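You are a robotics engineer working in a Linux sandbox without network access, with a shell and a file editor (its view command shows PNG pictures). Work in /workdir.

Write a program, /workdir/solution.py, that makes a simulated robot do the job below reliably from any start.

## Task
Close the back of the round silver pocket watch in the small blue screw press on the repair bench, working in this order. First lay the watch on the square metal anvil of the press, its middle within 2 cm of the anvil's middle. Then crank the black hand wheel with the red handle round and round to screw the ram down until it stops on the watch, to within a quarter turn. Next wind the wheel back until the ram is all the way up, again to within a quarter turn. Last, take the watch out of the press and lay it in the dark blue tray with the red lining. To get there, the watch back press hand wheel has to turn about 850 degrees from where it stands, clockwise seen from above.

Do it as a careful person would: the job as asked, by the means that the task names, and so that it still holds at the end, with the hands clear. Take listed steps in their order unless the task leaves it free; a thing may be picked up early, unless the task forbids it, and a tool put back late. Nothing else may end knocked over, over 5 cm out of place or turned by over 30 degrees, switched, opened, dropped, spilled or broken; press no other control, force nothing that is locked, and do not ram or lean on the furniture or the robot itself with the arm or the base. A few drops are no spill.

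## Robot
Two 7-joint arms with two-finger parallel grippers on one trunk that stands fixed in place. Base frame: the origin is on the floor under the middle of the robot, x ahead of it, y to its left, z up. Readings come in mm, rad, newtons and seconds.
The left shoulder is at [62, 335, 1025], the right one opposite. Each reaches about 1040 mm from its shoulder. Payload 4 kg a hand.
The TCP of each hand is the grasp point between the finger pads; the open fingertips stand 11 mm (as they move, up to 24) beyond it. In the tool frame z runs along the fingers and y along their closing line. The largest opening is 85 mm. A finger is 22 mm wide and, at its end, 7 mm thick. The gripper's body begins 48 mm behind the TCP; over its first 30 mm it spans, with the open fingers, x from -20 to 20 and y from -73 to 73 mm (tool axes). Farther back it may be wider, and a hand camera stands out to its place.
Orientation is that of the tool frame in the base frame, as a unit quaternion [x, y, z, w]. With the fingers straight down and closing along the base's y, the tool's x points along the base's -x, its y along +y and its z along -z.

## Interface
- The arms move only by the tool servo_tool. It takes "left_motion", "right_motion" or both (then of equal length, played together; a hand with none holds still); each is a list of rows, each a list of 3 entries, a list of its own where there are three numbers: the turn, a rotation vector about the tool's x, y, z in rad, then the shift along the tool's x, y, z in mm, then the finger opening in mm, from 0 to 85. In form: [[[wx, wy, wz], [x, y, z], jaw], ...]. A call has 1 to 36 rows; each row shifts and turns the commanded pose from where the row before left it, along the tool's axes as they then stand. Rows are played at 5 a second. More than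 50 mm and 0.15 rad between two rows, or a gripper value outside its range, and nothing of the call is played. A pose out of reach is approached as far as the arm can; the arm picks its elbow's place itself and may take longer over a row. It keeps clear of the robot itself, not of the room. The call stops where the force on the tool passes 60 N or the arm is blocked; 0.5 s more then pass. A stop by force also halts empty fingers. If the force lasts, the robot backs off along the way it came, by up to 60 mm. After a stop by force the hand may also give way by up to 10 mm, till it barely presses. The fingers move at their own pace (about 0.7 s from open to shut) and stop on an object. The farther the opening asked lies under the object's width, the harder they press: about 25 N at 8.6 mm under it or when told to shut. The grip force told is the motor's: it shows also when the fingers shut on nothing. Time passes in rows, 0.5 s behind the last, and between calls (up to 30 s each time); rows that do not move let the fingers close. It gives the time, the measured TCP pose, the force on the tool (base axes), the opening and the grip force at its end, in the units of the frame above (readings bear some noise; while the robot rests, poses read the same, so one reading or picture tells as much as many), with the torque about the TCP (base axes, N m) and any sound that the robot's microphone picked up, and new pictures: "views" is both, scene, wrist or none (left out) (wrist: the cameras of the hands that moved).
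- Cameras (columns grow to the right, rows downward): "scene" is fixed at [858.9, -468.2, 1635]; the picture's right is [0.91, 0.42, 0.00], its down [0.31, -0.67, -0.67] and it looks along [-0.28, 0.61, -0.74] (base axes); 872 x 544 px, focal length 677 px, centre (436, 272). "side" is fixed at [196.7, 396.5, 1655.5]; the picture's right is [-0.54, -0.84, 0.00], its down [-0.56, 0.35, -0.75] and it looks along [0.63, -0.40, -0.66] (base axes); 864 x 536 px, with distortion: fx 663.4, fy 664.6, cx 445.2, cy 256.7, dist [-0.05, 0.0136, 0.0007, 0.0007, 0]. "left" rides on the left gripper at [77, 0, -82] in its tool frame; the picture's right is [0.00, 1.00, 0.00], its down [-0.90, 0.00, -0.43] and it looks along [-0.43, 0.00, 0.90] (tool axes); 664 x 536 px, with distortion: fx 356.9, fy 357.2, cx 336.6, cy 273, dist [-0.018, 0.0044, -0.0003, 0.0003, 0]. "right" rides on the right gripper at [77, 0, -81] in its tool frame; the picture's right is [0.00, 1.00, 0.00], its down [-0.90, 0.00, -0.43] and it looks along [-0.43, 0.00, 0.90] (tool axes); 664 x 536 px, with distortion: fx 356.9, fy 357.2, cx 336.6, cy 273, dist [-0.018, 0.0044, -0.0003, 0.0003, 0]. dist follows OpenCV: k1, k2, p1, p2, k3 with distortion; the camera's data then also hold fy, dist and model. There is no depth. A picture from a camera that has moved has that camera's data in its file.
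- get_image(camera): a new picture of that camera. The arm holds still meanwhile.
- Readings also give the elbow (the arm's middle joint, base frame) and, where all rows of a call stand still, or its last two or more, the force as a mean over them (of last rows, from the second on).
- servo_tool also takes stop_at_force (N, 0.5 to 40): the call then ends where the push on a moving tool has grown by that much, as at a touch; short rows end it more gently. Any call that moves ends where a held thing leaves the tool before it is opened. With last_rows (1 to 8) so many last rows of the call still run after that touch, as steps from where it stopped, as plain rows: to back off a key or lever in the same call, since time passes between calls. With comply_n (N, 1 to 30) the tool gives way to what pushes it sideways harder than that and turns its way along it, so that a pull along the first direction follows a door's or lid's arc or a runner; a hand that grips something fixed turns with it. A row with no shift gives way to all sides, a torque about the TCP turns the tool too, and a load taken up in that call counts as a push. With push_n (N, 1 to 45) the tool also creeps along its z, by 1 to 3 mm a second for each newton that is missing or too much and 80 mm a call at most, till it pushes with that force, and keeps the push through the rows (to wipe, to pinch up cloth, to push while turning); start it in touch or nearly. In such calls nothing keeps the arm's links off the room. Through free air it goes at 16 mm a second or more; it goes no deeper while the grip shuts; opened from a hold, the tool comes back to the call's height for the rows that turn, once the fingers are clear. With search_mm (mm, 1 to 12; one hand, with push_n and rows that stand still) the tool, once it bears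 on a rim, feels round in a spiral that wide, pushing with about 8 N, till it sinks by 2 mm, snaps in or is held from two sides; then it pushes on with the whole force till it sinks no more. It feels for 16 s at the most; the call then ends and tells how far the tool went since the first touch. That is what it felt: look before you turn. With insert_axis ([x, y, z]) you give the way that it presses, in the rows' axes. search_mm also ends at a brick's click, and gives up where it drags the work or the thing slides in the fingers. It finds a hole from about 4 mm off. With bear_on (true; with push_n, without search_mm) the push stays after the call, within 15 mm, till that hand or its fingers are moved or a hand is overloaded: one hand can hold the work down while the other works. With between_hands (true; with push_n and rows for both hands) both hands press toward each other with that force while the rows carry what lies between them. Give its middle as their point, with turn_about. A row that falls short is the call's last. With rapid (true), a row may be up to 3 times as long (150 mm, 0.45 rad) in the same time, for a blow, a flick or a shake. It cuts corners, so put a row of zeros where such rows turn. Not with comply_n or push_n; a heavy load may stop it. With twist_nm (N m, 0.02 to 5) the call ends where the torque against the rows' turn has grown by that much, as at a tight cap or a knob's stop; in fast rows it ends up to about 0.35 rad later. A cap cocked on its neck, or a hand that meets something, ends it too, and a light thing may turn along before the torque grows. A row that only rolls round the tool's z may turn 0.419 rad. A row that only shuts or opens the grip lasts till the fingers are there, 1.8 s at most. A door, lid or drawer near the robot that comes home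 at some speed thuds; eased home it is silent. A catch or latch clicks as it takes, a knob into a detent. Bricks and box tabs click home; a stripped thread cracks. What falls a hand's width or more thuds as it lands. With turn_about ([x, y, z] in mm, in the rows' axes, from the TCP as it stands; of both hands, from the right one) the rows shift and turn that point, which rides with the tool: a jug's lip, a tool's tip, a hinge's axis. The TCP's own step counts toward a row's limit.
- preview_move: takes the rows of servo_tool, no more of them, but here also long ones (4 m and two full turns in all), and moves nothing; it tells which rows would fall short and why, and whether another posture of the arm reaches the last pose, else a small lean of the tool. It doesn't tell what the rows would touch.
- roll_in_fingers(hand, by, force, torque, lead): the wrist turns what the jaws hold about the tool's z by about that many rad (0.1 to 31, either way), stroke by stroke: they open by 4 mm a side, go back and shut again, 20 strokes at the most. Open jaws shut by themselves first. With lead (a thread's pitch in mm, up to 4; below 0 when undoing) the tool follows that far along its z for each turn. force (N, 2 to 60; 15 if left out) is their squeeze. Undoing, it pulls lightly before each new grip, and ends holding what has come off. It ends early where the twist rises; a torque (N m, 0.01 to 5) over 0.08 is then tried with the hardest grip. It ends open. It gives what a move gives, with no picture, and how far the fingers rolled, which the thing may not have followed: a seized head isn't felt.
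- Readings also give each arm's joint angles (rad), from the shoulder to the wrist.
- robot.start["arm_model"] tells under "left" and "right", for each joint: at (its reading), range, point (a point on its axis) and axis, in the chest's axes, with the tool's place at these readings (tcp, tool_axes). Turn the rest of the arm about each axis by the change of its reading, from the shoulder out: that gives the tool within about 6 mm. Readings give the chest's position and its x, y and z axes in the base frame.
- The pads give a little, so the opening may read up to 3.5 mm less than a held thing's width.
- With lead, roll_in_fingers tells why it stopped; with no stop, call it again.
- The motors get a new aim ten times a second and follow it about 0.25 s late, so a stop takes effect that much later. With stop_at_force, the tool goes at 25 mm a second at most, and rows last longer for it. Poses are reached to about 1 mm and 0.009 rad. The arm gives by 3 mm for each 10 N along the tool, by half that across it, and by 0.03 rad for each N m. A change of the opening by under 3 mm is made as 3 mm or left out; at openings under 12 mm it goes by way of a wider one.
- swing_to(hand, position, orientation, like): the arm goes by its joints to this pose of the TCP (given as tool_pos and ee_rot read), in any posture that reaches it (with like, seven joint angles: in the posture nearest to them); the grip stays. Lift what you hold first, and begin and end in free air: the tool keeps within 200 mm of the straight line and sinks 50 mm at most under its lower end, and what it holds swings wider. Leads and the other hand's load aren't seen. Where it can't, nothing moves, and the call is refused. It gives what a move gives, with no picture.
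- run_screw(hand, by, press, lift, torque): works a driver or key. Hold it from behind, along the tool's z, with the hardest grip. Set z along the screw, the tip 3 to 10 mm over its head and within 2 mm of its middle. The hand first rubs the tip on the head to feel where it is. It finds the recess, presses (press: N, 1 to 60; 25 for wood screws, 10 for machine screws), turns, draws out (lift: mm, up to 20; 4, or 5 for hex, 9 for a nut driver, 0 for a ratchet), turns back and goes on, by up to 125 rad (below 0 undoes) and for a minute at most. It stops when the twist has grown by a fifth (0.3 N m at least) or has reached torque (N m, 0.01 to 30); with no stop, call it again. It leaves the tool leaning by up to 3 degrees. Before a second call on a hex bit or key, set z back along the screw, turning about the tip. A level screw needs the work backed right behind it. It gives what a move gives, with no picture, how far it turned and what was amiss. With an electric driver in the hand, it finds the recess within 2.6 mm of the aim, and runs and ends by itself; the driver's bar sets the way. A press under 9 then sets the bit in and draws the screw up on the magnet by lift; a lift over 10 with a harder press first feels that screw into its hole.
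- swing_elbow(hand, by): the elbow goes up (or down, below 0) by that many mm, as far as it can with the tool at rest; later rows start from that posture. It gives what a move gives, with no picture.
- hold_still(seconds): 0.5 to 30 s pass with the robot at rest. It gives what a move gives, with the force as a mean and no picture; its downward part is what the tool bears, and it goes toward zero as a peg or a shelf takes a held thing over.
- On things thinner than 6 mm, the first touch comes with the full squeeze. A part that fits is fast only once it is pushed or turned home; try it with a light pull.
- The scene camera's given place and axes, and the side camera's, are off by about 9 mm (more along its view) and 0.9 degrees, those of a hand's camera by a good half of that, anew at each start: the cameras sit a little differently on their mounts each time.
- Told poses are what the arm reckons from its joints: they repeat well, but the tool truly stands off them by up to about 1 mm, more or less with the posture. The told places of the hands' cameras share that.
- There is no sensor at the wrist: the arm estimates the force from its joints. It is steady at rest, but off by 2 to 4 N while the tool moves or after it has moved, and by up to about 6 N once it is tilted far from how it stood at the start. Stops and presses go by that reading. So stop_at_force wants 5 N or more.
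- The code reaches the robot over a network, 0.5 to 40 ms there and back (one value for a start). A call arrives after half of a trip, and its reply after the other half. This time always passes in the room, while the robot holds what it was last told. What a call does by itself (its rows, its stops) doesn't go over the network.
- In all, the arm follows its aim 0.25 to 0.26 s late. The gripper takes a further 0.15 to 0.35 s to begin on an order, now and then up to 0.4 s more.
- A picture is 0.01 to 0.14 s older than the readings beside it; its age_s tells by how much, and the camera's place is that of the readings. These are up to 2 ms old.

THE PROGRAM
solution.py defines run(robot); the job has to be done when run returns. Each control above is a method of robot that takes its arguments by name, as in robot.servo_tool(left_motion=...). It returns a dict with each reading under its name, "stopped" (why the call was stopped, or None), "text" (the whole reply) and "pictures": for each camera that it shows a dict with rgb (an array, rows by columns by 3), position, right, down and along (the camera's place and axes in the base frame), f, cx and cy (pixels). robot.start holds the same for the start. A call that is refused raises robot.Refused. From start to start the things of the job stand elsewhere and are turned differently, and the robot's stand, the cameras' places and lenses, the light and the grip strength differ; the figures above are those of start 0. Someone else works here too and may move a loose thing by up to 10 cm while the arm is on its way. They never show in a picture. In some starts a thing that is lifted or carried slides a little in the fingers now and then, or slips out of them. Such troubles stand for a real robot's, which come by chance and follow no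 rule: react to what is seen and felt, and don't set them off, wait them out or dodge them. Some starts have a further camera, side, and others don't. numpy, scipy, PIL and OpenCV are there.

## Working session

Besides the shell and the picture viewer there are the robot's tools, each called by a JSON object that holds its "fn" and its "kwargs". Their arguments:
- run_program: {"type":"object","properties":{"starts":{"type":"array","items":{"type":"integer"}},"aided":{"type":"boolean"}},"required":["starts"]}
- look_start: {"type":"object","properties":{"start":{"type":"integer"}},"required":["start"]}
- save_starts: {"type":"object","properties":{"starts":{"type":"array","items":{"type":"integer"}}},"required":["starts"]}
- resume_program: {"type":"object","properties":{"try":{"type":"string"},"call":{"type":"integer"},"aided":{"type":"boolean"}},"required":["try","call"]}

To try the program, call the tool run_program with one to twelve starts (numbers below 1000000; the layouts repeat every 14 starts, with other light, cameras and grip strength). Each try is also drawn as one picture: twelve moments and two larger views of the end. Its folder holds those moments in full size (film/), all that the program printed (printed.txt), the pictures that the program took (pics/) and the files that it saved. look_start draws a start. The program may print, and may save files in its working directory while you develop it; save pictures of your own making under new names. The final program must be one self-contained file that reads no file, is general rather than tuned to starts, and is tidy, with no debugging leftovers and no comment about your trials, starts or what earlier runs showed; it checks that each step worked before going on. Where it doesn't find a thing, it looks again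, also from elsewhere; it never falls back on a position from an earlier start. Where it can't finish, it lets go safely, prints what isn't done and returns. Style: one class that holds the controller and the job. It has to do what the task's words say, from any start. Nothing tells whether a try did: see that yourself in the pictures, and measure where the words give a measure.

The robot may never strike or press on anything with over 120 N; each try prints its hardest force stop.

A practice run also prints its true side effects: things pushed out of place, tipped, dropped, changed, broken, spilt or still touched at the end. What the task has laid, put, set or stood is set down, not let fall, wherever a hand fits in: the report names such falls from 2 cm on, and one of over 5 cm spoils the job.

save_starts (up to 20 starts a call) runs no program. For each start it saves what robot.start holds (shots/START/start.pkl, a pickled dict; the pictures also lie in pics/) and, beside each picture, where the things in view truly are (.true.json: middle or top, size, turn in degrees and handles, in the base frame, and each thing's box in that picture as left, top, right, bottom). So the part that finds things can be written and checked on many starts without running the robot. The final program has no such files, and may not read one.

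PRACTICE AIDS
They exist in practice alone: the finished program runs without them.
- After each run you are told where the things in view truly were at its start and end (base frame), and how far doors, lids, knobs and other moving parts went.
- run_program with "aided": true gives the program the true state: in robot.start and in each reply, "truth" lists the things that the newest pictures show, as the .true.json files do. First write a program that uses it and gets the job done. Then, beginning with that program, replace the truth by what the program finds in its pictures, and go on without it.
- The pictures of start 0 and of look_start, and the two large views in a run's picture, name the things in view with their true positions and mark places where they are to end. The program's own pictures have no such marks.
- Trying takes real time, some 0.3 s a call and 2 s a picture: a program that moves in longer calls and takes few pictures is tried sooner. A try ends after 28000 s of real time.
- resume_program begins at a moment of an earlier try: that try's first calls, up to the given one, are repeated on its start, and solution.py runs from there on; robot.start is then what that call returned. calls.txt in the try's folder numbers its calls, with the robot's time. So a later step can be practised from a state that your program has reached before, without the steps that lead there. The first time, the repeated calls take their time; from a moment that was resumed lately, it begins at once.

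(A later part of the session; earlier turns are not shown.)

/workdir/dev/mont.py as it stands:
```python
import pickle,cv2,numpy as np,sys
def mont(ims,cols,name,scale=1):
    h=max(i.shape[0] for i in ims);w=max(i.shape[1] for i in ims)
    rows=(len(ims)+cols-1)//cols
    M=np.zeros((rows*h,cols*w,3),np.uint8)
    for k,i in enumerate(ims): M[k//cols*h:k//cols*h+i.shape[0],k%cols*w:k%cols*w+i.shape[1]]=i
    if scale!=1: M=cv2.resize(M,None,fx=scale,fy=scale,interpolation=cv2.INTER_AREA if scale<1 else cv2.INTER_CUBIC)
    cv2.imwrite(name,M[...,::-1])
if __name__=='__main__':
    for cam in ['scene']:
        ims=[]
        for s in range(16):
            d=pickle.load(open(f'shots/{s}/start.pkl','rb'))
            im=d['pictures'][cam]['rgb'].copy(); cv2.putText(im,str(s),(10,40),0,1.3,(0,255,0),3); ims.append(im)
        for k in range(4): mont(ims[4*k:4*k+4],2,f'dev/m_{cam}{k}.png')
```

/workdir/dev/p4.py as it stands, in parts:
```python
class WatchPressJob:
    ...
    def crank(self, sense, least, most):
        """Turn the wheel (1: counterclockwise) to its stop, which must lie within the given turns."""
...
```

{"fn": "run_program", "kwargs": {"starts": [1,4,8,12,58], "aided": true}}

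```text
start 1: the program ran to its end; ended at 271 s after 136 calls; force stops 0; side effects: none; picture: runs/008_start1/film.png
truly, at the start (base frame, mm): pocket watch middle [793.0, 85.0, 863.0], turned -91.0 degrees; watch press anvil top [882.0, 167.0, 885.0], turned -92.0 degrees; watch back press hand wheel middle [887.0, 167.0, 1047.0], turned to 180.0 degrees (shut 0.0, open 1300.0); finished repairs tray top [799.0, -232.0, 861.0], turned -92.0 degrees; gift plaque middle [630.0, -180.0, 861.0], turned -92.0 degrees
truly, at the end (base frame, mm): pocket watch middle [798.0, -232.0, 867.0], turned -110.0 degrees; watch press anvil top [882.0, 167.0, 885.0], turned -92.0 degrees; watch back press hand wheel middle [876.0, 167.0, 1047.0], turned to 0.0 degrees (shut 0.0, open 1300.0); finished repairs tray top [799.0, -232.0, 861.0], turned -92.0 degrees; pocket watch middle [650.0, 130.0, 863.0], turned -87.0 degrees; torch cell middle [640.0, 405.0, 882.0], turned -92.0 degrees; torch cell middle [641.0, 455.0, 882.0], turned -92.0 degrees; pocket watch middle [647.0, 30.0, 863.0], turned -87.0 degrees; cell tester probe arm middle [836.0, 449.0, 988.0], turned to 95.0 degrees (shut -2.0, open 95.0); torch cell middle [643.0, 505.0, 882.0], turned -92.0 degrees; watch back press ram middle [882.0, 167.0, 958.0], slid to 0.0 (shut 0.0, open 36.0); gift plaque middle [626.0, -289.0, 861.0], turned -92.0 degrees; cell tester middle [776.0, 451.0, 896.0], turned -92.0 degrees; pendant middle [633.0, -385.0, 864.0], turned 148.0 degrees
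truly, parts that move: watch back press hand wheel turns from 0 (shut) to 1300 (open) degrees: 180 at the start, 0 to 1054.9 on the way, 0 at the end; cell tester probe arm turns from -2 (shut) to 95 (open) degrees: 95 at the start, 95 to 95 on the way, 95 at the end; watch back press ram slides from 0 (shut) to 36 (open) mm: 5 at the start, 0 to 29.3 on the way, 0 at the end; demagnetiser key slides from 0 (shut) to 2 (open) mm: -0 at the start, -0 to -0 on the way, -0 at the end; engraving pen switch slides from 0 (shut) to 2 (open) mm: -0 at the start, -0 to -0 on the way, -0 at the end; watch box lid turns from 0 (shut) to 105 (open) degrees: -0 at the start, -0 to -0 on the way, -0 at the end; watch box lid turns from 0 (shut) to 105 (open) degrees: -0 at the start, -0 to -0 on the way, -0 at the end; watch box lid turns from 0 (shut) to 105 (open) degrees: -0 at the start, -0 to -0 on the way, -0 at the end
Done: lay the watch on the anvil
The ram stopped after 875 degrees clockwise.
Done: screw the ram down onto the watch
The ram reached its top after 1054 degrees back.
Done: wind the ram all the way up
Done: lay the watch in the tray
cpu 6

start 4: the program ran to its end; ended at 250 s after 119 calls; force stops 0; side effects: none; picture: runs/008_start4/film.png
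truly, at the start (base frame, mm): pocket watch middle [811.0, 123.0, 848.0], turned 139.0 degrees; watch press anvil top [834.0, 256.0, 869.0], turned -96.0 degrees; watch back press hand wheel middle [840.0, 255.0, 1032.0], turned to 180.0 degrees (shut 0.0, open 1300.0); finished repairs tray top [729.0, -101.0, 845.0], turned -2.0 degrees; gift plaque middle [550.0, -162.0, 845.0], turned -96.0 degrees; gift plaque middle [561.0, -53.0, 845.0], turned -96.0 degrees; pendant middle [548.0, -277.0, 848.0], turned 144.0 degrees; solder reel middle [629.0, -271.0, 854.0], turned 84.0 degrees
truly, at the end (base frame, mm): pocket watch middle [730.0, -101.0, 852.0], turned 105.0 degrees; watch press anvil top [834.0, 256.0, 869.0], turned -96.0 degrees; watch back press hand wheel middle [829.0, 257.0, 1032.0], turned to 0.0 degrees (shut 0.0, open 1300.0); finished repairs tray top [729.0, -101.0, 845.0], turned -2.0 degrees; pocket watch middle [603.0, 255.0, 848.0], turned -91.0 degrees; pocket watch middle [593.0, 155.0, 848.0], turned -91.0 degrees; watch back press ram middle [834.0, 256.0, 942.0], slid to 0.0 (shut 0.0, open 36.0); torch cell middle [609.0, 510.0, 866.0], turned -96.0 degrees; pendant middle [539.0, -367.0, 848.0], turned 84.0 degrees; pendant middle [548.0, -277.0, 848.0], turned 144.0 degrees; locket middle [520.0, -455.0, 848.0], turned 64.0 degrees; cell tester probe arm middle [808.0, 540.0, 973.0], turned to 95.0 degrees (shut -2.0, open 95.0); torch cell middle [614.0, 560.0, 866.0], turned -96.0 degrees; engraving pen switch middle [829.0, 9.0, 1011.0], slid to -0.0 (shut 0.0, open 2.0)
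truly, parts that move: watch back press hand wheel turns from 0 (shut) to 1300 (open) degrees: 180 at the start, 0 to 1055.1 on the way, 0 at the end; watch back press ram slides from 0 (shut) to 36 (open) mm: 5 at the start, 0 to 29.3 on the way, 0 at the end; engraving pen switch slides from 0 (shut) to 2 (open) mm: -0 at the start, -0 to -0 on the way, -0 at the end; cell tester probe arm turns from -2 (shut) to 95 (open) degrees: 95 at the start, 95 to 95 on the way, 95 at the end; demagnetiser key slides from 0 (shut) to 2 (open) mm: -0 at the start, -0 to -0 on the way, -0 at the end; watch box lid turns from 0 (shut) to 105 (open) degrees: -0 at the start, -0 to -0 on the way, -0 at the end; watch box lid turns from 0 (shut) to 105 (open) degrees: -0 at the start, -0 to -0 on the way, -0 at the end; watch box lid turns from 0 (shut) to 105 (open) degrees: -0 at the start, -0 to -0 on the way, -0 at the end
Done: lay the watch on the anvil
The ram stopped after 875 degrees clockwise.
Done: screw the ram down onto the watch
The ram reached its top after 1055 degrees back.
Done: wind the ram all the way up
Done: lay the watch in the tray
cpu 5

start 8: the program ran to its end; ended at 220 s after 111 calls; force stops 0; side effects: none; picture: runs/008_start8/film.png
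truly, at the start (base frame, mm): pocket watch middle [781.0, -155.0, 863.0], turned 119.0 degrees; watch press anvil top [933.0, -268.0, 884.0], turned -142.0 degrees; watch back press hand wheel middle [936.0, -273.0, 1047.0], turned to 180.0 degrees (shut 0.0, open 1300.0); finished repairs tray top [657.0, -311.0, 860.0], turned -15.0 degrees; pendant middle [350.0, -433.0, 863.0], turned 98.0 degrees; solder reel middle [498.0, -377.0, 869.0], turned 38.0 degrees; pendant middle [280.0, -488.0, 863.0], turned 38.0 degrees; gift plaque middle [521.0, -245.0, 860.0], turned -142.0 degrees; gift plaque middle [607.0, -177.0, 860.0], turned -142.0 degrees; locket middle [203.0, -536.0, 863.0], turned 18.0 degrees
truly, at the end (base frame, mm): pocket watch middle [658.0, -311.0, 867.0], turned 85.0 degrees; watch press anvil top [933.0, -268.0, 884.0], turned -142.0 degrees; watch back press hand wheel middle [930.0, -264.0, 1047.0], turned to 0.1 degrees (shut 0.0, open 1300.0); finished repairs tray top [657.0, -311.0, 860.0], turned -15.0 degrees; engraving pen switch middle [752.0, -436.0, 1026.0], slid to -0.0 (shut 0.0, open 2.0); solder reel middle [498.0, -377.0, 869.0], turned 38.0 degrees; gift plaque middle [521.0, -245.0, 860.0], turned -142.0 degrees; engraving pen middle [750.0, -437.0, 944.0], turned -142.0 degrees; finished repairs tray middle [657.0, -311.0, 866.0], turned -15.0 degrees; gift plaque middle [607.0, -177.0, 860.0], turned -142.0 degrees; pendant middle [350.0, -433.0, 863.0], turned 98.0 degrees; soldering station switch middle [596.0, -568.0, 883.0], slid to -0.0 (shut 0.0, open 2.0); soldering iron middle [560.0, -675.0, 978.0], turned 38.0 degrees; watch box middle [871.0, -529.0, 1321.0], turned -140.0 degrees; watch box lid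 middle [871.0, -529.0, 1347.0], turned to -0.0 degrees (shut 0.0, open 105.0); soldering station middle [604.0, -643.0, 912.0], turned -142.0 degrees
truly, parts that move: watch back press hand wheel turns from 0 (shut) to 1300 (open) degrees: 180 at the start, 0.1 to 1054.2 on the way, 0.1 at the end; engraving pen switch slides from 0 (shut) to 2 (open) mm: -0 at the start, -0 to -0 on the way, -0 at the end; soldering station switch slides from 0 (shut) to 2 (open) mm: -0 at the start, -0 to -0 on the way, -0 at the end; watch box lid turns from 0 (shut) to 105 (open) degrees: -0 at the start, -0 to -0 on the way, -0 at the end; watch back press ram slides from 0 (shut) to 36 (open) mm: 5 at the start, 0 to 29.3 on the way, 0 at the end; demagnetiser key slides from 0 (shut) to 2 (open) mm: -0 at the start, -0 to -0 on the way, -0 at the end; watch box lid turns from 0 (shut) to 105 (open) degrees: -0 at the start, -0 to -0 on the way, -0 at the end; watch box lid turns from 0 (shut) to 105 (open) degrees: -0 at the start, -0 to -0 on the way, -0 at the end
Done: lay the watch on the anvil
The ram stopped after 873 degrees clockwise.
Done: screw the ram down onto the watch
The ram reached its top after 1053 degrees back.
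Done: wind the ram all the way up
Done: lay the watch in the tray
cpu 5

start 12: the program ran to its end; ended at 221 s after 117 calls; force stops 0; side effects: none; picture: runs/008_start12/film.png
truly, at the start (base frame, mm): pocket watch middle [526.0, -570.0, 852.0], turned -85.0 degrees; watch press anvil top [665.0, -666.0, 874.0], turned -174.0 degrees; watch back press hand wheel middle [666.0, -671.0, 1036.0], turned to 180.0 degrees (shut 0.0, open 1300.0); finished repairs tray top [319.0, -602.0, 850.0], turned -91.0 degrees; gift plaque middle [301.0, -462.0, 850.0], turned -174.0 degrees; engraving pen switch middle [422.0, -711.0, 1016.0], slid to -0.0 (shut 0.0, open 2.0); pocket watch middle [511.0, -451.0, 852.0], turned -169.0 degrees; gift plaque middle [192.0, -474.0, 850.0], turned -174.0 degrees; finished repairs tray middle [319.0, -602.0, 856.0], turned -91.0 degrees; engraving pen middle [421.0, -711.0, 934.0], turned -174.0 degrees; pocket watch middle [611.0, -440.0, 852.0], turned -169.0 degrees; pendant middle [84.0, -495.0, 853.0], turned 66.0 degrees; solder reel middle [102.0, -574.0, 858.0], turned 6.0 degrees
truly, at the end (base frame, mm): pocket watch middle [318.0, -604.0, 856.0], turned -58.0 degrees; watch press anvil top [665.0, -666.0, 874.0], turned -174.0 degrees; watch back press hand wheel middle [665.0, -660.0, 1036.0], turned to 0.0 degrees (shut 0.0, open 1300.0); finished repairs tray top [319.0, -602.0, 850.0], turned -91.0 degrees; engraving pen switch middle [422.0, -711.0, 1016.0], slid to -0.0 (shut 0.0, open 2.0); engraving pen middle [421.0, -711.0, 934.0], turned -174.0 degrees; watch box middle [474.0, -854.0, 1311.0], turned -172.0 degrees; watch box middle [584.0, -836.0, 1311.0], turned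 -174.0 degrees; watch back press ram middle [665.0, -666.0, 946.0], slid to 0.0 (shut 0.0, open 36.0); watch box lid middle [474.0, -854.0, 1336.0], turned to -0.0 degrees (shut 0.0, open 105.0); watch box lid middle [584.0, -836.0, 1336.0], turned to -0.0 degrees (shut 0.0, open 105.0); watch box middle [690.0, -824.0, 1311.0], turned -175.0 degrees; pocket watch middle [511.0, -451.0, 852.0], turned -169.0 degrees; watch box lid middle [690.0, -824.0, 1336.0], turned to -0.0 degrees (shut 0.0, open 105.0); finished repairs tray middle [319.0, -602.0, 856.0], turned -91.0 degrees; pocket watch middle [611.0, -440.0, 852.0], turned -169.0 degrees
truly, parts that move: watch back press hand wheel turns from 0 (shut) to 1300 (open) degrees: 180 at the start, 0 to 1054 on the way, 0 at the end; engraving pen switch slides from 0 (shut) to 2 (open) mm: -0 at the start, -0 to -0 on the way, -0 at the end; watch back press ram slides from 0 (shut) to 36 (open) mm: 5 at the start, 0 to 29.3 on the way, 0 at the end; watch box lid turns from 0 (shut) to 105 (open) degrees: -0 at the start, -0 to -0 on the way, -0 at the end; watch box lid turns from 0 (shut) to 105 (open) degrees: -0 at the start, -0 to -0 on the way, -0 at the end; watch box lid turns from 0 (shut) to 105 (open) degrees: -0 at the start, -0 to -0 on the way, -0 at the end; demagnetiser key slides from 0 (shut) to 2 (open) mm: -0 at the start, -0 to -0 on the way, -0 at the end; cell tester probe arm turns from -2 (shut) to 95 (open) degrees: 95 at the start, 95 to 95 on the way, 95 at the end
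Done: lay the watch on the anvil
The ram stopped after 874 degrees clockwise.
Done: screw the ram down onto the watch
The ram reached its top after 1054 degrees back.
Done: wind the ram all the way up
Done: lay the watch in the tray
cpu 5

start 58: the program ran to its end; ended at 203 s after 111 calls; force stops 0; side effects: none; picture: runs/008_start58/film.png
truly, at the start (base frame, mm): pocket watch middle [609.0, 591.0, 851.0], turned -118.0 degrees; watch press anvil top [735.0, 590.0, 873.0], turned -86.0 degrees; watch back press hand wheel middle [741.0, 590.0, 1035.0], turned to 180.0 degrees (shut 0.0, open 1300.0); finished repairs tray top [658.0, 445.0, 849.0], turned 175.0 degrees; pendant middle [541.0, 17.0, 852.0], turned 154.0 degrees; pendant middle [547.0, -73.0, 852.0], turned 94.0 degrees; locket middle [543.0, -164.0, 852.0], turned 74.0 degrees; solder reel middle [609.0, 211.0, 857.0], turned 94.0 degrees; gift plaque middle [513.0, 306.0, 849.0], turned -86.0 degrees; soldering iron lead middle [806.0, 9.0, 917.0]; soldering iron middle [860.0, 52.0, 967.0], turned 94.0 degrees; gift plaque middle [506.0, 415.0, 849.0], turned -86.0 degrees; rinsing bowl middle [569.0, -272.0, 870.0], turned 94.0 degrees
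truly, at the end (base frame, mm): pocket watch middle [659.0, 445.0, 855.0], turned -109.0 degrees; watch press anvil top [735.0, 590.0, 873.0], turned -86.0 degrees; watch back press hand wheel middle [730.0, 590.0, 1035.0], turned to 0.0 degrees (shut 0.0, open 1300.0); finished repairs tray top [658.0, 445.0, 849.0], turned 175.0 degrees; watch back press ram middle [735.0, 590.0, 946.0], slid to 0.0 (shut 0.0, open 36.0); gift plaque middle [506.0, 415.0, 849.0], turned -86.0 degrees; engraving pen switch middle [771.0, 346.0, 1015.0], slid to -0.0 (shut 0.0, open 2.0); pocket watch middle [503.0, 626.0, 851.0], turned -81.0 degrees; finished repairs tray middle [658.0, 445.0, 855.0], turned 175.0 degrees; engraving pen middle [771.0, 344.0, 933.0], turned -86.0 degrees; gift plaque middle [513.0, 306.0, 849.0], turned -86.0 degrees; pocket watch middle [496.0, 725.0, 851.0], turned -81.0 degrees; watch box middle [902.0, 502.0, 1310.0], turned -86.0 degrees; rinsing bowl middle [569.0, -272.0, 870.0], turned 94.0 degrees; watch box middle [894.0, 609.0, 1310.0], turned -88.0 degrees; watch box lid middle [902.0, 502.0, 1335.0], turned to -0.0 degrees (shut 0.0, open 105.0)
truly, parts that move: watch back press hand wheel turns from 0 (shut) to 1300 (open) degrees: 180 at the start, -0 to 1055.2 on the way, 0 at the end; watch back press ram slides from 0 (shut) to 36 (open) mm: 5 at the start, 0 to 29.3 on the way, 0 at the end; engraving pen switch slides from 0 (shut) to 2 (open) mm: -0 at the start, -0 to -0 on the way, -0 at the end; cell tester probe arm turns from -2 (shut) to 95 (open) degrees: 95 at the start, 95 to 95 on the way, 95 at the end; demagnetiser key slides from 0 (shut) to 2 (open) mm: -0 at the start, -0 to -0 on the way, -0 at the end; watch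 box lid turns from 0 (shut) to 105 (open) degrees: -0 at the start, -0 to -0 on the way, -0 at the end; soldering station switch slides from 0 (shut) to 2 (open) mm: -0 at the start, -0 to -0 on the way, -0 at the end; repair bench second upper drawer slides from 0 (shut) to 340 (open) mm: 0 at the start, 0 to 0 on the way, 0 at the end
Done: lay the watch on the anvil
The ram stopped after 876 degrees clockwise.
Done: screw the ram down onto the watch
The ram reached its top after 1054 degrees back.
Done: wind the ram all the way up
Done: lay the watch in the tray
cpu 5
```

```bash
cd /workdir; grep -v "pic \|handle_angle\|see_watch\|set_jaw" runs/008_start1/log.txt | sed 's/stopped in row/r/; s/the force on the tool changed by as much as was asked.*/force/' | cut -c1-170 | awk '!/crank  / || /STOP/' | head -60; for s in 4 8 12 58; do echo $s $(grep -c SWING runs/008_start$s/log.txt) $(grep plan_carry runs/008_start$s/log.txt) $(grep -c "crank.*STOP" runs/008_start$s/log.txt); done
```

```text
5.3 find_press/use_hand/swing SWING r [373, -335, 1224] F [1, 0, 0] g 85.2 0.1 q [1.9, -0.4, 1.3, 1.3, 0.4, 1.9, 2.7] ez 1419 
10.8 find_press/use_hand/swing SWING l [532, 237, 1185] F [1, 1, 2] g 85.2 0.0 q [-0.8, -0.3, -0.7, 2.1, -1.1, 0.4, 1.0] ez 1428 
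14.6 find_press/use_hand/survey/travel  l [725, 235, 1141] F [0, 0, 4] g 85.2 0.0 q [-0.5, 0.4, -0.6, 1.6, -0.4, 0.3, 0.7] ez 1414 
15.8 find_press/use_hand/survey/travel  l [688, 252, 1140] F [0, 0, 3] g 85.2 0.1 q [-0.6, 0.3, -0.8, 1.7, -0.4, 0.3, 0.8] ez 1422 
18.6 find_press/use_hand/survey/travel/swing SWING l [532, 238, 1184] F [2, 0, 4] g 85.2 0.1 q [-0.2, -0.2, -0.3, 2.1, -0.6, 0.2, 0.6] ez 1436 
20.9 find_press/use_hand/survey/travel/swing SWING l [533, 239, 1184] F [-1, 2, 4] g 85.2 0.0 q [-0.8, -0.3, -0.7, 2.1, -1.1, 0.4, 1.0] ez 1428 
23.8 find_press/use_hand/survey/travel  l [719, 108, 1142] F [2, 2, 0] g 85.2 0.1 q [-1.9, -1.0, -1.5, 1.2, -0.8, 0.9, -0.3] ez 1242 
25.6 find_press/use_hand/survey/travel  l [682, 94, 1141] F [2, 1, 2] g 85.2 0.1 q [-1.8, -1.0, -1.4, 1.3, -0.8, 0.9, -0.3] ez 1242 
30.1 find_press/use_hand/survey/travel/swing SWING l [533, 239, 1184] F [2, 1, 4] g 85.2 0.0 q [-0.7, -0.3, -0.6, 2.1, -1.0, 0.4, 1.0] ez 1430 
36.5 find_press/use_hand/survey/travel/swing SWING l [533, 239, 1184] F [2, 0, 4] g 85.2 0.0 q [1.6, -0.5, 0.9, 2.1, -1.8, -0.7, 1.9] ez 1389 
38.9 find_press/use_hand/survey/travel  l [719, 172, 1039] F [-1, 1, 4] g 85.2 0.0 q [2.8, -0.9, 2.0, 2.1, -0.6, -1.2, 1.0] ez 1288 
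   -> survey (array([882., 167., 885.]), -2.0, array([0., 0., 0., 0., 0., 0.]))
   -> plan_carry ('left', [-10, -5])
40.3 load_press/carry/travel  l [679, 174, 1086] F [0, 1, 3] g 85.2 0.0 q [2.7, -0.8, 1.9, 2.1, -0.7, -1.2, 1.0] ez 1333 
44.4 load_press/carry/travel/swing SWING l [532, 239, 1184] F [1, 2, 2] g 85.2 0.1 q [1.4, -0.4, 0.8, 2.1, -1.9, -0.5, 2.0] ez 1412 
50.7 load_press/carry/travel/swing SWING l [532, 238, 1184] F [1, 0, 2] g 85.2 0.0 q [0.2, -0.2, 0.1, 2.1, -0.1, 0.2, 0.1] ez 1437 
56.0 load_press/carry/travel  l [786, 89, 990] F [1, 1, 2] g 85.2 0.0 q [0.3, 0.7, -0.1, 1.5, 1.6, 0.2, -1.7] ez 1354 
57.2 load_press/carry/pick  l [786, 86, 990] F [2, 0, 2] g 62.4 0.1 q [0.3, 0.7, -0.1, 1.5, 1.7, 0.2, -1.7] ez 1354 
59.0 load_press/carry/pick  l [786, 86, 904] F [0, 1, 2] g 62.4 0.1 q [0.1, 0.9, -0.4, 1.6, 2.3, 0.4, -2.2] ez 1303 
60.9 load_press/carry/pick  l [786, 86, 880] F [1, 0, 4] g 62.4 0.1 q [0.1, 0.9, -0.4, 1.6, 2.3, 0.5, -2.2] ez 1284 
65.4 load_press/carry/pick  l [787, 86, 917] F [1, 1, 2] g 46.8 40.1 q [0.2, 0.8, -0.4, 1.6, 2.2, 0.4, -2.1] ez 1311 
67.7 load_press/carry/put_on_anvil  l [781, 179, 918] F [2, 0, 3] g 46.8 39.5 q [-0.1, 0.9, -0.6, 1.8, 2.6, 0.7, -2.4] ez 1298 
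   -> slide_in_fingers (0, 0)
72.0 load_press/carry/put_on_anvil  l [871, 168, 917] F [0, 1, 3] g 46.8 40.0 q [-0.0, 1.0, -0.4, 1.4, 2.5, 0.5, -2.3] ez 1265 
74.1 load_press/carry/put_on_anvil/set_down  l [872, 168, 910] F [-1, 0, 6] g 46.8 39.3 q [-0.0, 1.0, -0.5, 1.4, 2.5, 0.5, -2.3] ez 1259 STOP r 7 (left hand): force
78.3 load_press/carry/withdraw  l [757, 182, 921] F [1, 2, 3] g 61.6 0.1 q [-0.1, 0.8, -0.6, 1.9, 2.6, 0.7, -2.4] ez 1308 
80.0 screw_down/crank/face_wheel/travel  l [718, 187, 1087] F [0, 0, 2] g 61.6 0.0 q [-0.0, 0.4, -0.4, 1.8, 2.2, 0.3, -2.2] ez 1413 
82.4 screw_down/crank/face_wheel/travel/swing SWING l [532, 238, 1185] F [2, 1, 3] g 61.6 0.0 q [-0.3, -0.2, -0.4, 2.1, 2.5, -0.3, -2.5] ez 1434 
95.9 screw_down/crank/face_wheel/travel/swing SWING l [532, 238, 1185] F [2, -1, 3] g 61.6 0.0 q [1.6, -0.5, 0.9, 2.1, -1.8, -0.7, 1.9] ez 1389 
98.0 screw_down/crank/face_wheel/travel  l [780, 179, 1082] F [1, 2, 3] g 61.6 0.0 q [2.7, -0.8, 1.9, 1.8, -0.9, -0.8, 1.4] ez 1314 
106.3 screw_down/crank/grip_handle  l [930, 167, 1081] F [1, 2, 4] g 41.5 0.1 q [2.9, -1.0, 2.1, 1.2, -1.1, -0.6, 1.8] ez 1243 
143.6 screw_down/crank  l [831, 153, 1082] F [6, -2, 3] g 18.0 19.2 q [2.8, -0.9, 2.0, 1.6, -0.9, -0.7, 1.5] ez 1298 STOP r 9 (left hand): force
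146.4 screw_down/crank/grip_handle  l [832, 153, 1083] F [1, 1, 3] g 42.4 0.0 q [2.8, -0.9, 2.1, 1.6, -1.0, -0.7, 1.5] ez 1302 
149.1 screw_down/crank  l [831, 152, 1083] F [4, -2, 3] g 18.0 19.6 q [2.8, -0.9, 2.0, 1.6, -0.9, -0.7, 1.5] ez 1300 STOP r 3 (left hand): force
152.1 wind_up/crank/grip_handle  l [831, 153, 1082] F [2, 1, 2] g 42.4 0.1 q [2.8, -0.9, 2.0, 1.6, -0.9, -0.7, 1.4] ez 1301 
195.5 wind_up/crank  l [827, 169, 1082] F [-1, 2, 2] g 18.0 20.6 q [2.8, -0.9, 2.0, 1.6, -1.0, -0.8, 1.5] ez 1295 STOP r 17 (left hand): force
197.8 wind_up/crank/grip_handle  l [828, 170, 1082] F [0, 2, 2] g 42.8 0.0 q [2.8, -0.9, 2.0, 1.6, -1.0, -0.8, 1.5] ez 1294 
200.6 wind_up/crank  l [828, 169, 1082] F [-1, 4, 2] g 18.0 20.5 q [2.8, -0.9, 2.0, 1.6, -1.0, -0.8, 1.5] ez 1296 STOP r 4 (left hand): force
204.4 wind_up/withdraw  l [757, 175, 1093] F [1, 2, 2] g 61.9 0.1 q [2.7, -0.8, 1.9, 1.8, -1.0, -0.8, 1.4] ez 1331 
   -> find_tray namespace(middle=array([ 799., -232.,  861.]), yaw=-1.6057029118347832)
206.2 unload_press/travel  l [758, 181, 915] F [2, 1, 3] g 61.9 0.0 q [2.7, -1.1, 2.1, 1.9, -0.6, -1.0, 1.2] ez 1222 
   -> plan_carry ('left', [-5, -30])
207.2 unload_press/carry/travel  l [756, 182, 916] F [2, 0, 2] g 61.9 0.0 q [2.7, -1.1, 2.1, 1.9, -0.6, -1.0, 1.2] ez 1222 
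207.9 unload_press/carry/pick  l [756, 182, 916] F [2, 0, 2] g 61.9 0.0 q [2.7, -1.1, 2.1, 1.9, -0.6, -1.0, 1.2] ez 1224 
209.3 unload_press/carry/pick  l [811, 175, 914] F [-1, 0, 1] g 61.9 0.0 q [2.8, -1.1, 2.1, 1.7, -0.6, -0.9, 1.3] ez 1210 
213.4 unload_press/carry/pick  l [871, 167, 906] F [1, 0, 4] g 61.9 0.0 q [2.8, -1.2, 2.1, 1.5, -0.7, -0.7, 1.4] ez 1187 
219.5 unload_press/carry/pick  l [781, 178, 917] F [-1, 1, 4] g 46.8 39.5 q [2.7, -1.1, 2.1, 1.8, -0.6, -0.9, 1.2] ez 1217 
222.7 unload_press/carry/put_in_tray  l [788, -50, 917] F [1, 0, 2] g 46.8 39.4 q [3.1, -1.4, 1.6, 1.4, -0.8, -1.1, 1.9] ez 1086  left hand out of reach, approached as fa
   -> find_tray namespace(middle=array([ 799., -232.,  861.]), yaw=-1.6057029118347832)
223.6 unload_press/carry/put_in_tray/set_down  l [788, -50, 917] F [0, 1, 2] g 46.8 39.3 q [3.1, -1.4, 1.7, 1.4, -0.8, -1.0, 1.8] ez 1096  left hand out of reach, approac
224.5 unload_press/carry/put_in_tray/set_down  l [789, -50, 916] F [0, 2, 2] g 46.8 39.5 q [3.1, -1.4, 1.7, 1.4, -0.8, -1.0, 1.8] ez 1095  left hand out of reach, approac
225.4 unload_press/carry/put_in_tray/set_down  l [789, -50, 916] F [0, 2, 3] g 46.8 39.5 q [3.1, -1.4, 1.7, 1.4, -0.8, -1.0, 1.8] ez 1095  left hand out of reach, approac
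227.7 unload_press/carry/withdraw  l [790, -50, 916] F [0, 1, 2] g 61.6 0.0 q [3.1, -1.4, 1.6, 1.4, -0.8, -1.0, 1.9] ez 1090  left hand out of reach, approached as far as
   -> find_tray namespace(middle=array([ 799., -232.,  861.]), yaw=-1.6057029118347832)
   -> plan_carry ('left', [-15, -30])
228.8 unload_press/carry/travel  l [791, -50, 917] F [0, 0, 2] g 61.6 0.0 q [3.1, -1.4, 1.6, 1.4, -0.8, -1.0, 1.9] ez 1087  left hand out of reach, approached as far as t
232.0 unload_press/carry/travel/swing SWING l [532, 239, 1185] F [2, 0, 3] g 61.6 0.0 q [2.1, -0.9, 0.8, 2.1, -1.6, -1.3, 1.9] ez 1301 
242.8 unload_press/carry/travel/swing SWING l [532, 239, 1185] F [0, 1, 4] g 61.6 0.1 q [1.2, -0.3, 0.7, 2.1, 1.0, 0.4, -1.0] ez 1424 
246.8 unload_press/carry/travel  l [798, -40, 991] F [-1, 2, 2] g 61.6 0.1 q [0.7, 0.8, 0.3, 1.3, 0.4, 0.1, -0.6] ez 1315 
247.5 unload_press/carry/pick  l [798, -39, 992] F [-1, 2, 3] g 61.6 0.1 q [0.7, 0.8, 0.3, 1.3, 0.4, 0.1, -0.6] ez 1316 
4 12 -> plan_carry ('left', [25, 0]) -> plan_carry ('left', [0, -15]) 4
8 6 -> plan_carry ('right', [55, 30]) -> plan_carry ('right', [30, 25]) 4
12 10 -> plan_carry ('right', [-50, 30]) -> plan_carry ('right', [30, -25]) 4
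58 6 -> plan_carry ('left', [-5, 10]) -> plan_carry ('left', [10, 5]) 3
```

```bash
cd /workdir/dev; cat > data.py <<'E'
import pickle,cv2,numpy as np,glob
from mont import mont
def load(run):
    S=pickle.load(open(f'/workdir/runs/{run}/shots.pkl','rb'))
    for s in S: s['rgb']=cv2.imdecode(s['png'],1)
    return S
def runs(pat): return [p.split('/')[-2] for p in sorted(glob.glob(f'/workdir/runs/{pat}/shots.pkl'))]
E
python3 -c "
from data import *
ims=[]
for r in ('008_start4','008_start8'):
    S=load(r); ims+=[s['rgb'] for s in S if 'survey' in s['tag']][:4]
S=load('008_start12'); L=[s for s in S if 'survey' not in s['tag'] and 'crank' not in s['tag'] and s['cam']!='scene']; print([s['tag'] for s in L]); ims+=[L[i]['rgb'] for i in (4,8,9,10)]
mont(ims,4,'a.png',0.65)"
```

```text
['load_press/find_watch', 'load_press/carry/pick', 'load_press/carry/pick', 'load_press/carry/put_on_anvil/slide_in_fingers', 'load_press/find_watch', 'unload_press/find_tray', 'unload_press/find_watch', 'unload_press/carry/pick', 'unload_press/carry/pick', 'unload_press/carry/put_in_tray/find_tray', 'unload_press/find_watch', 'unload_press/find_tray']
```

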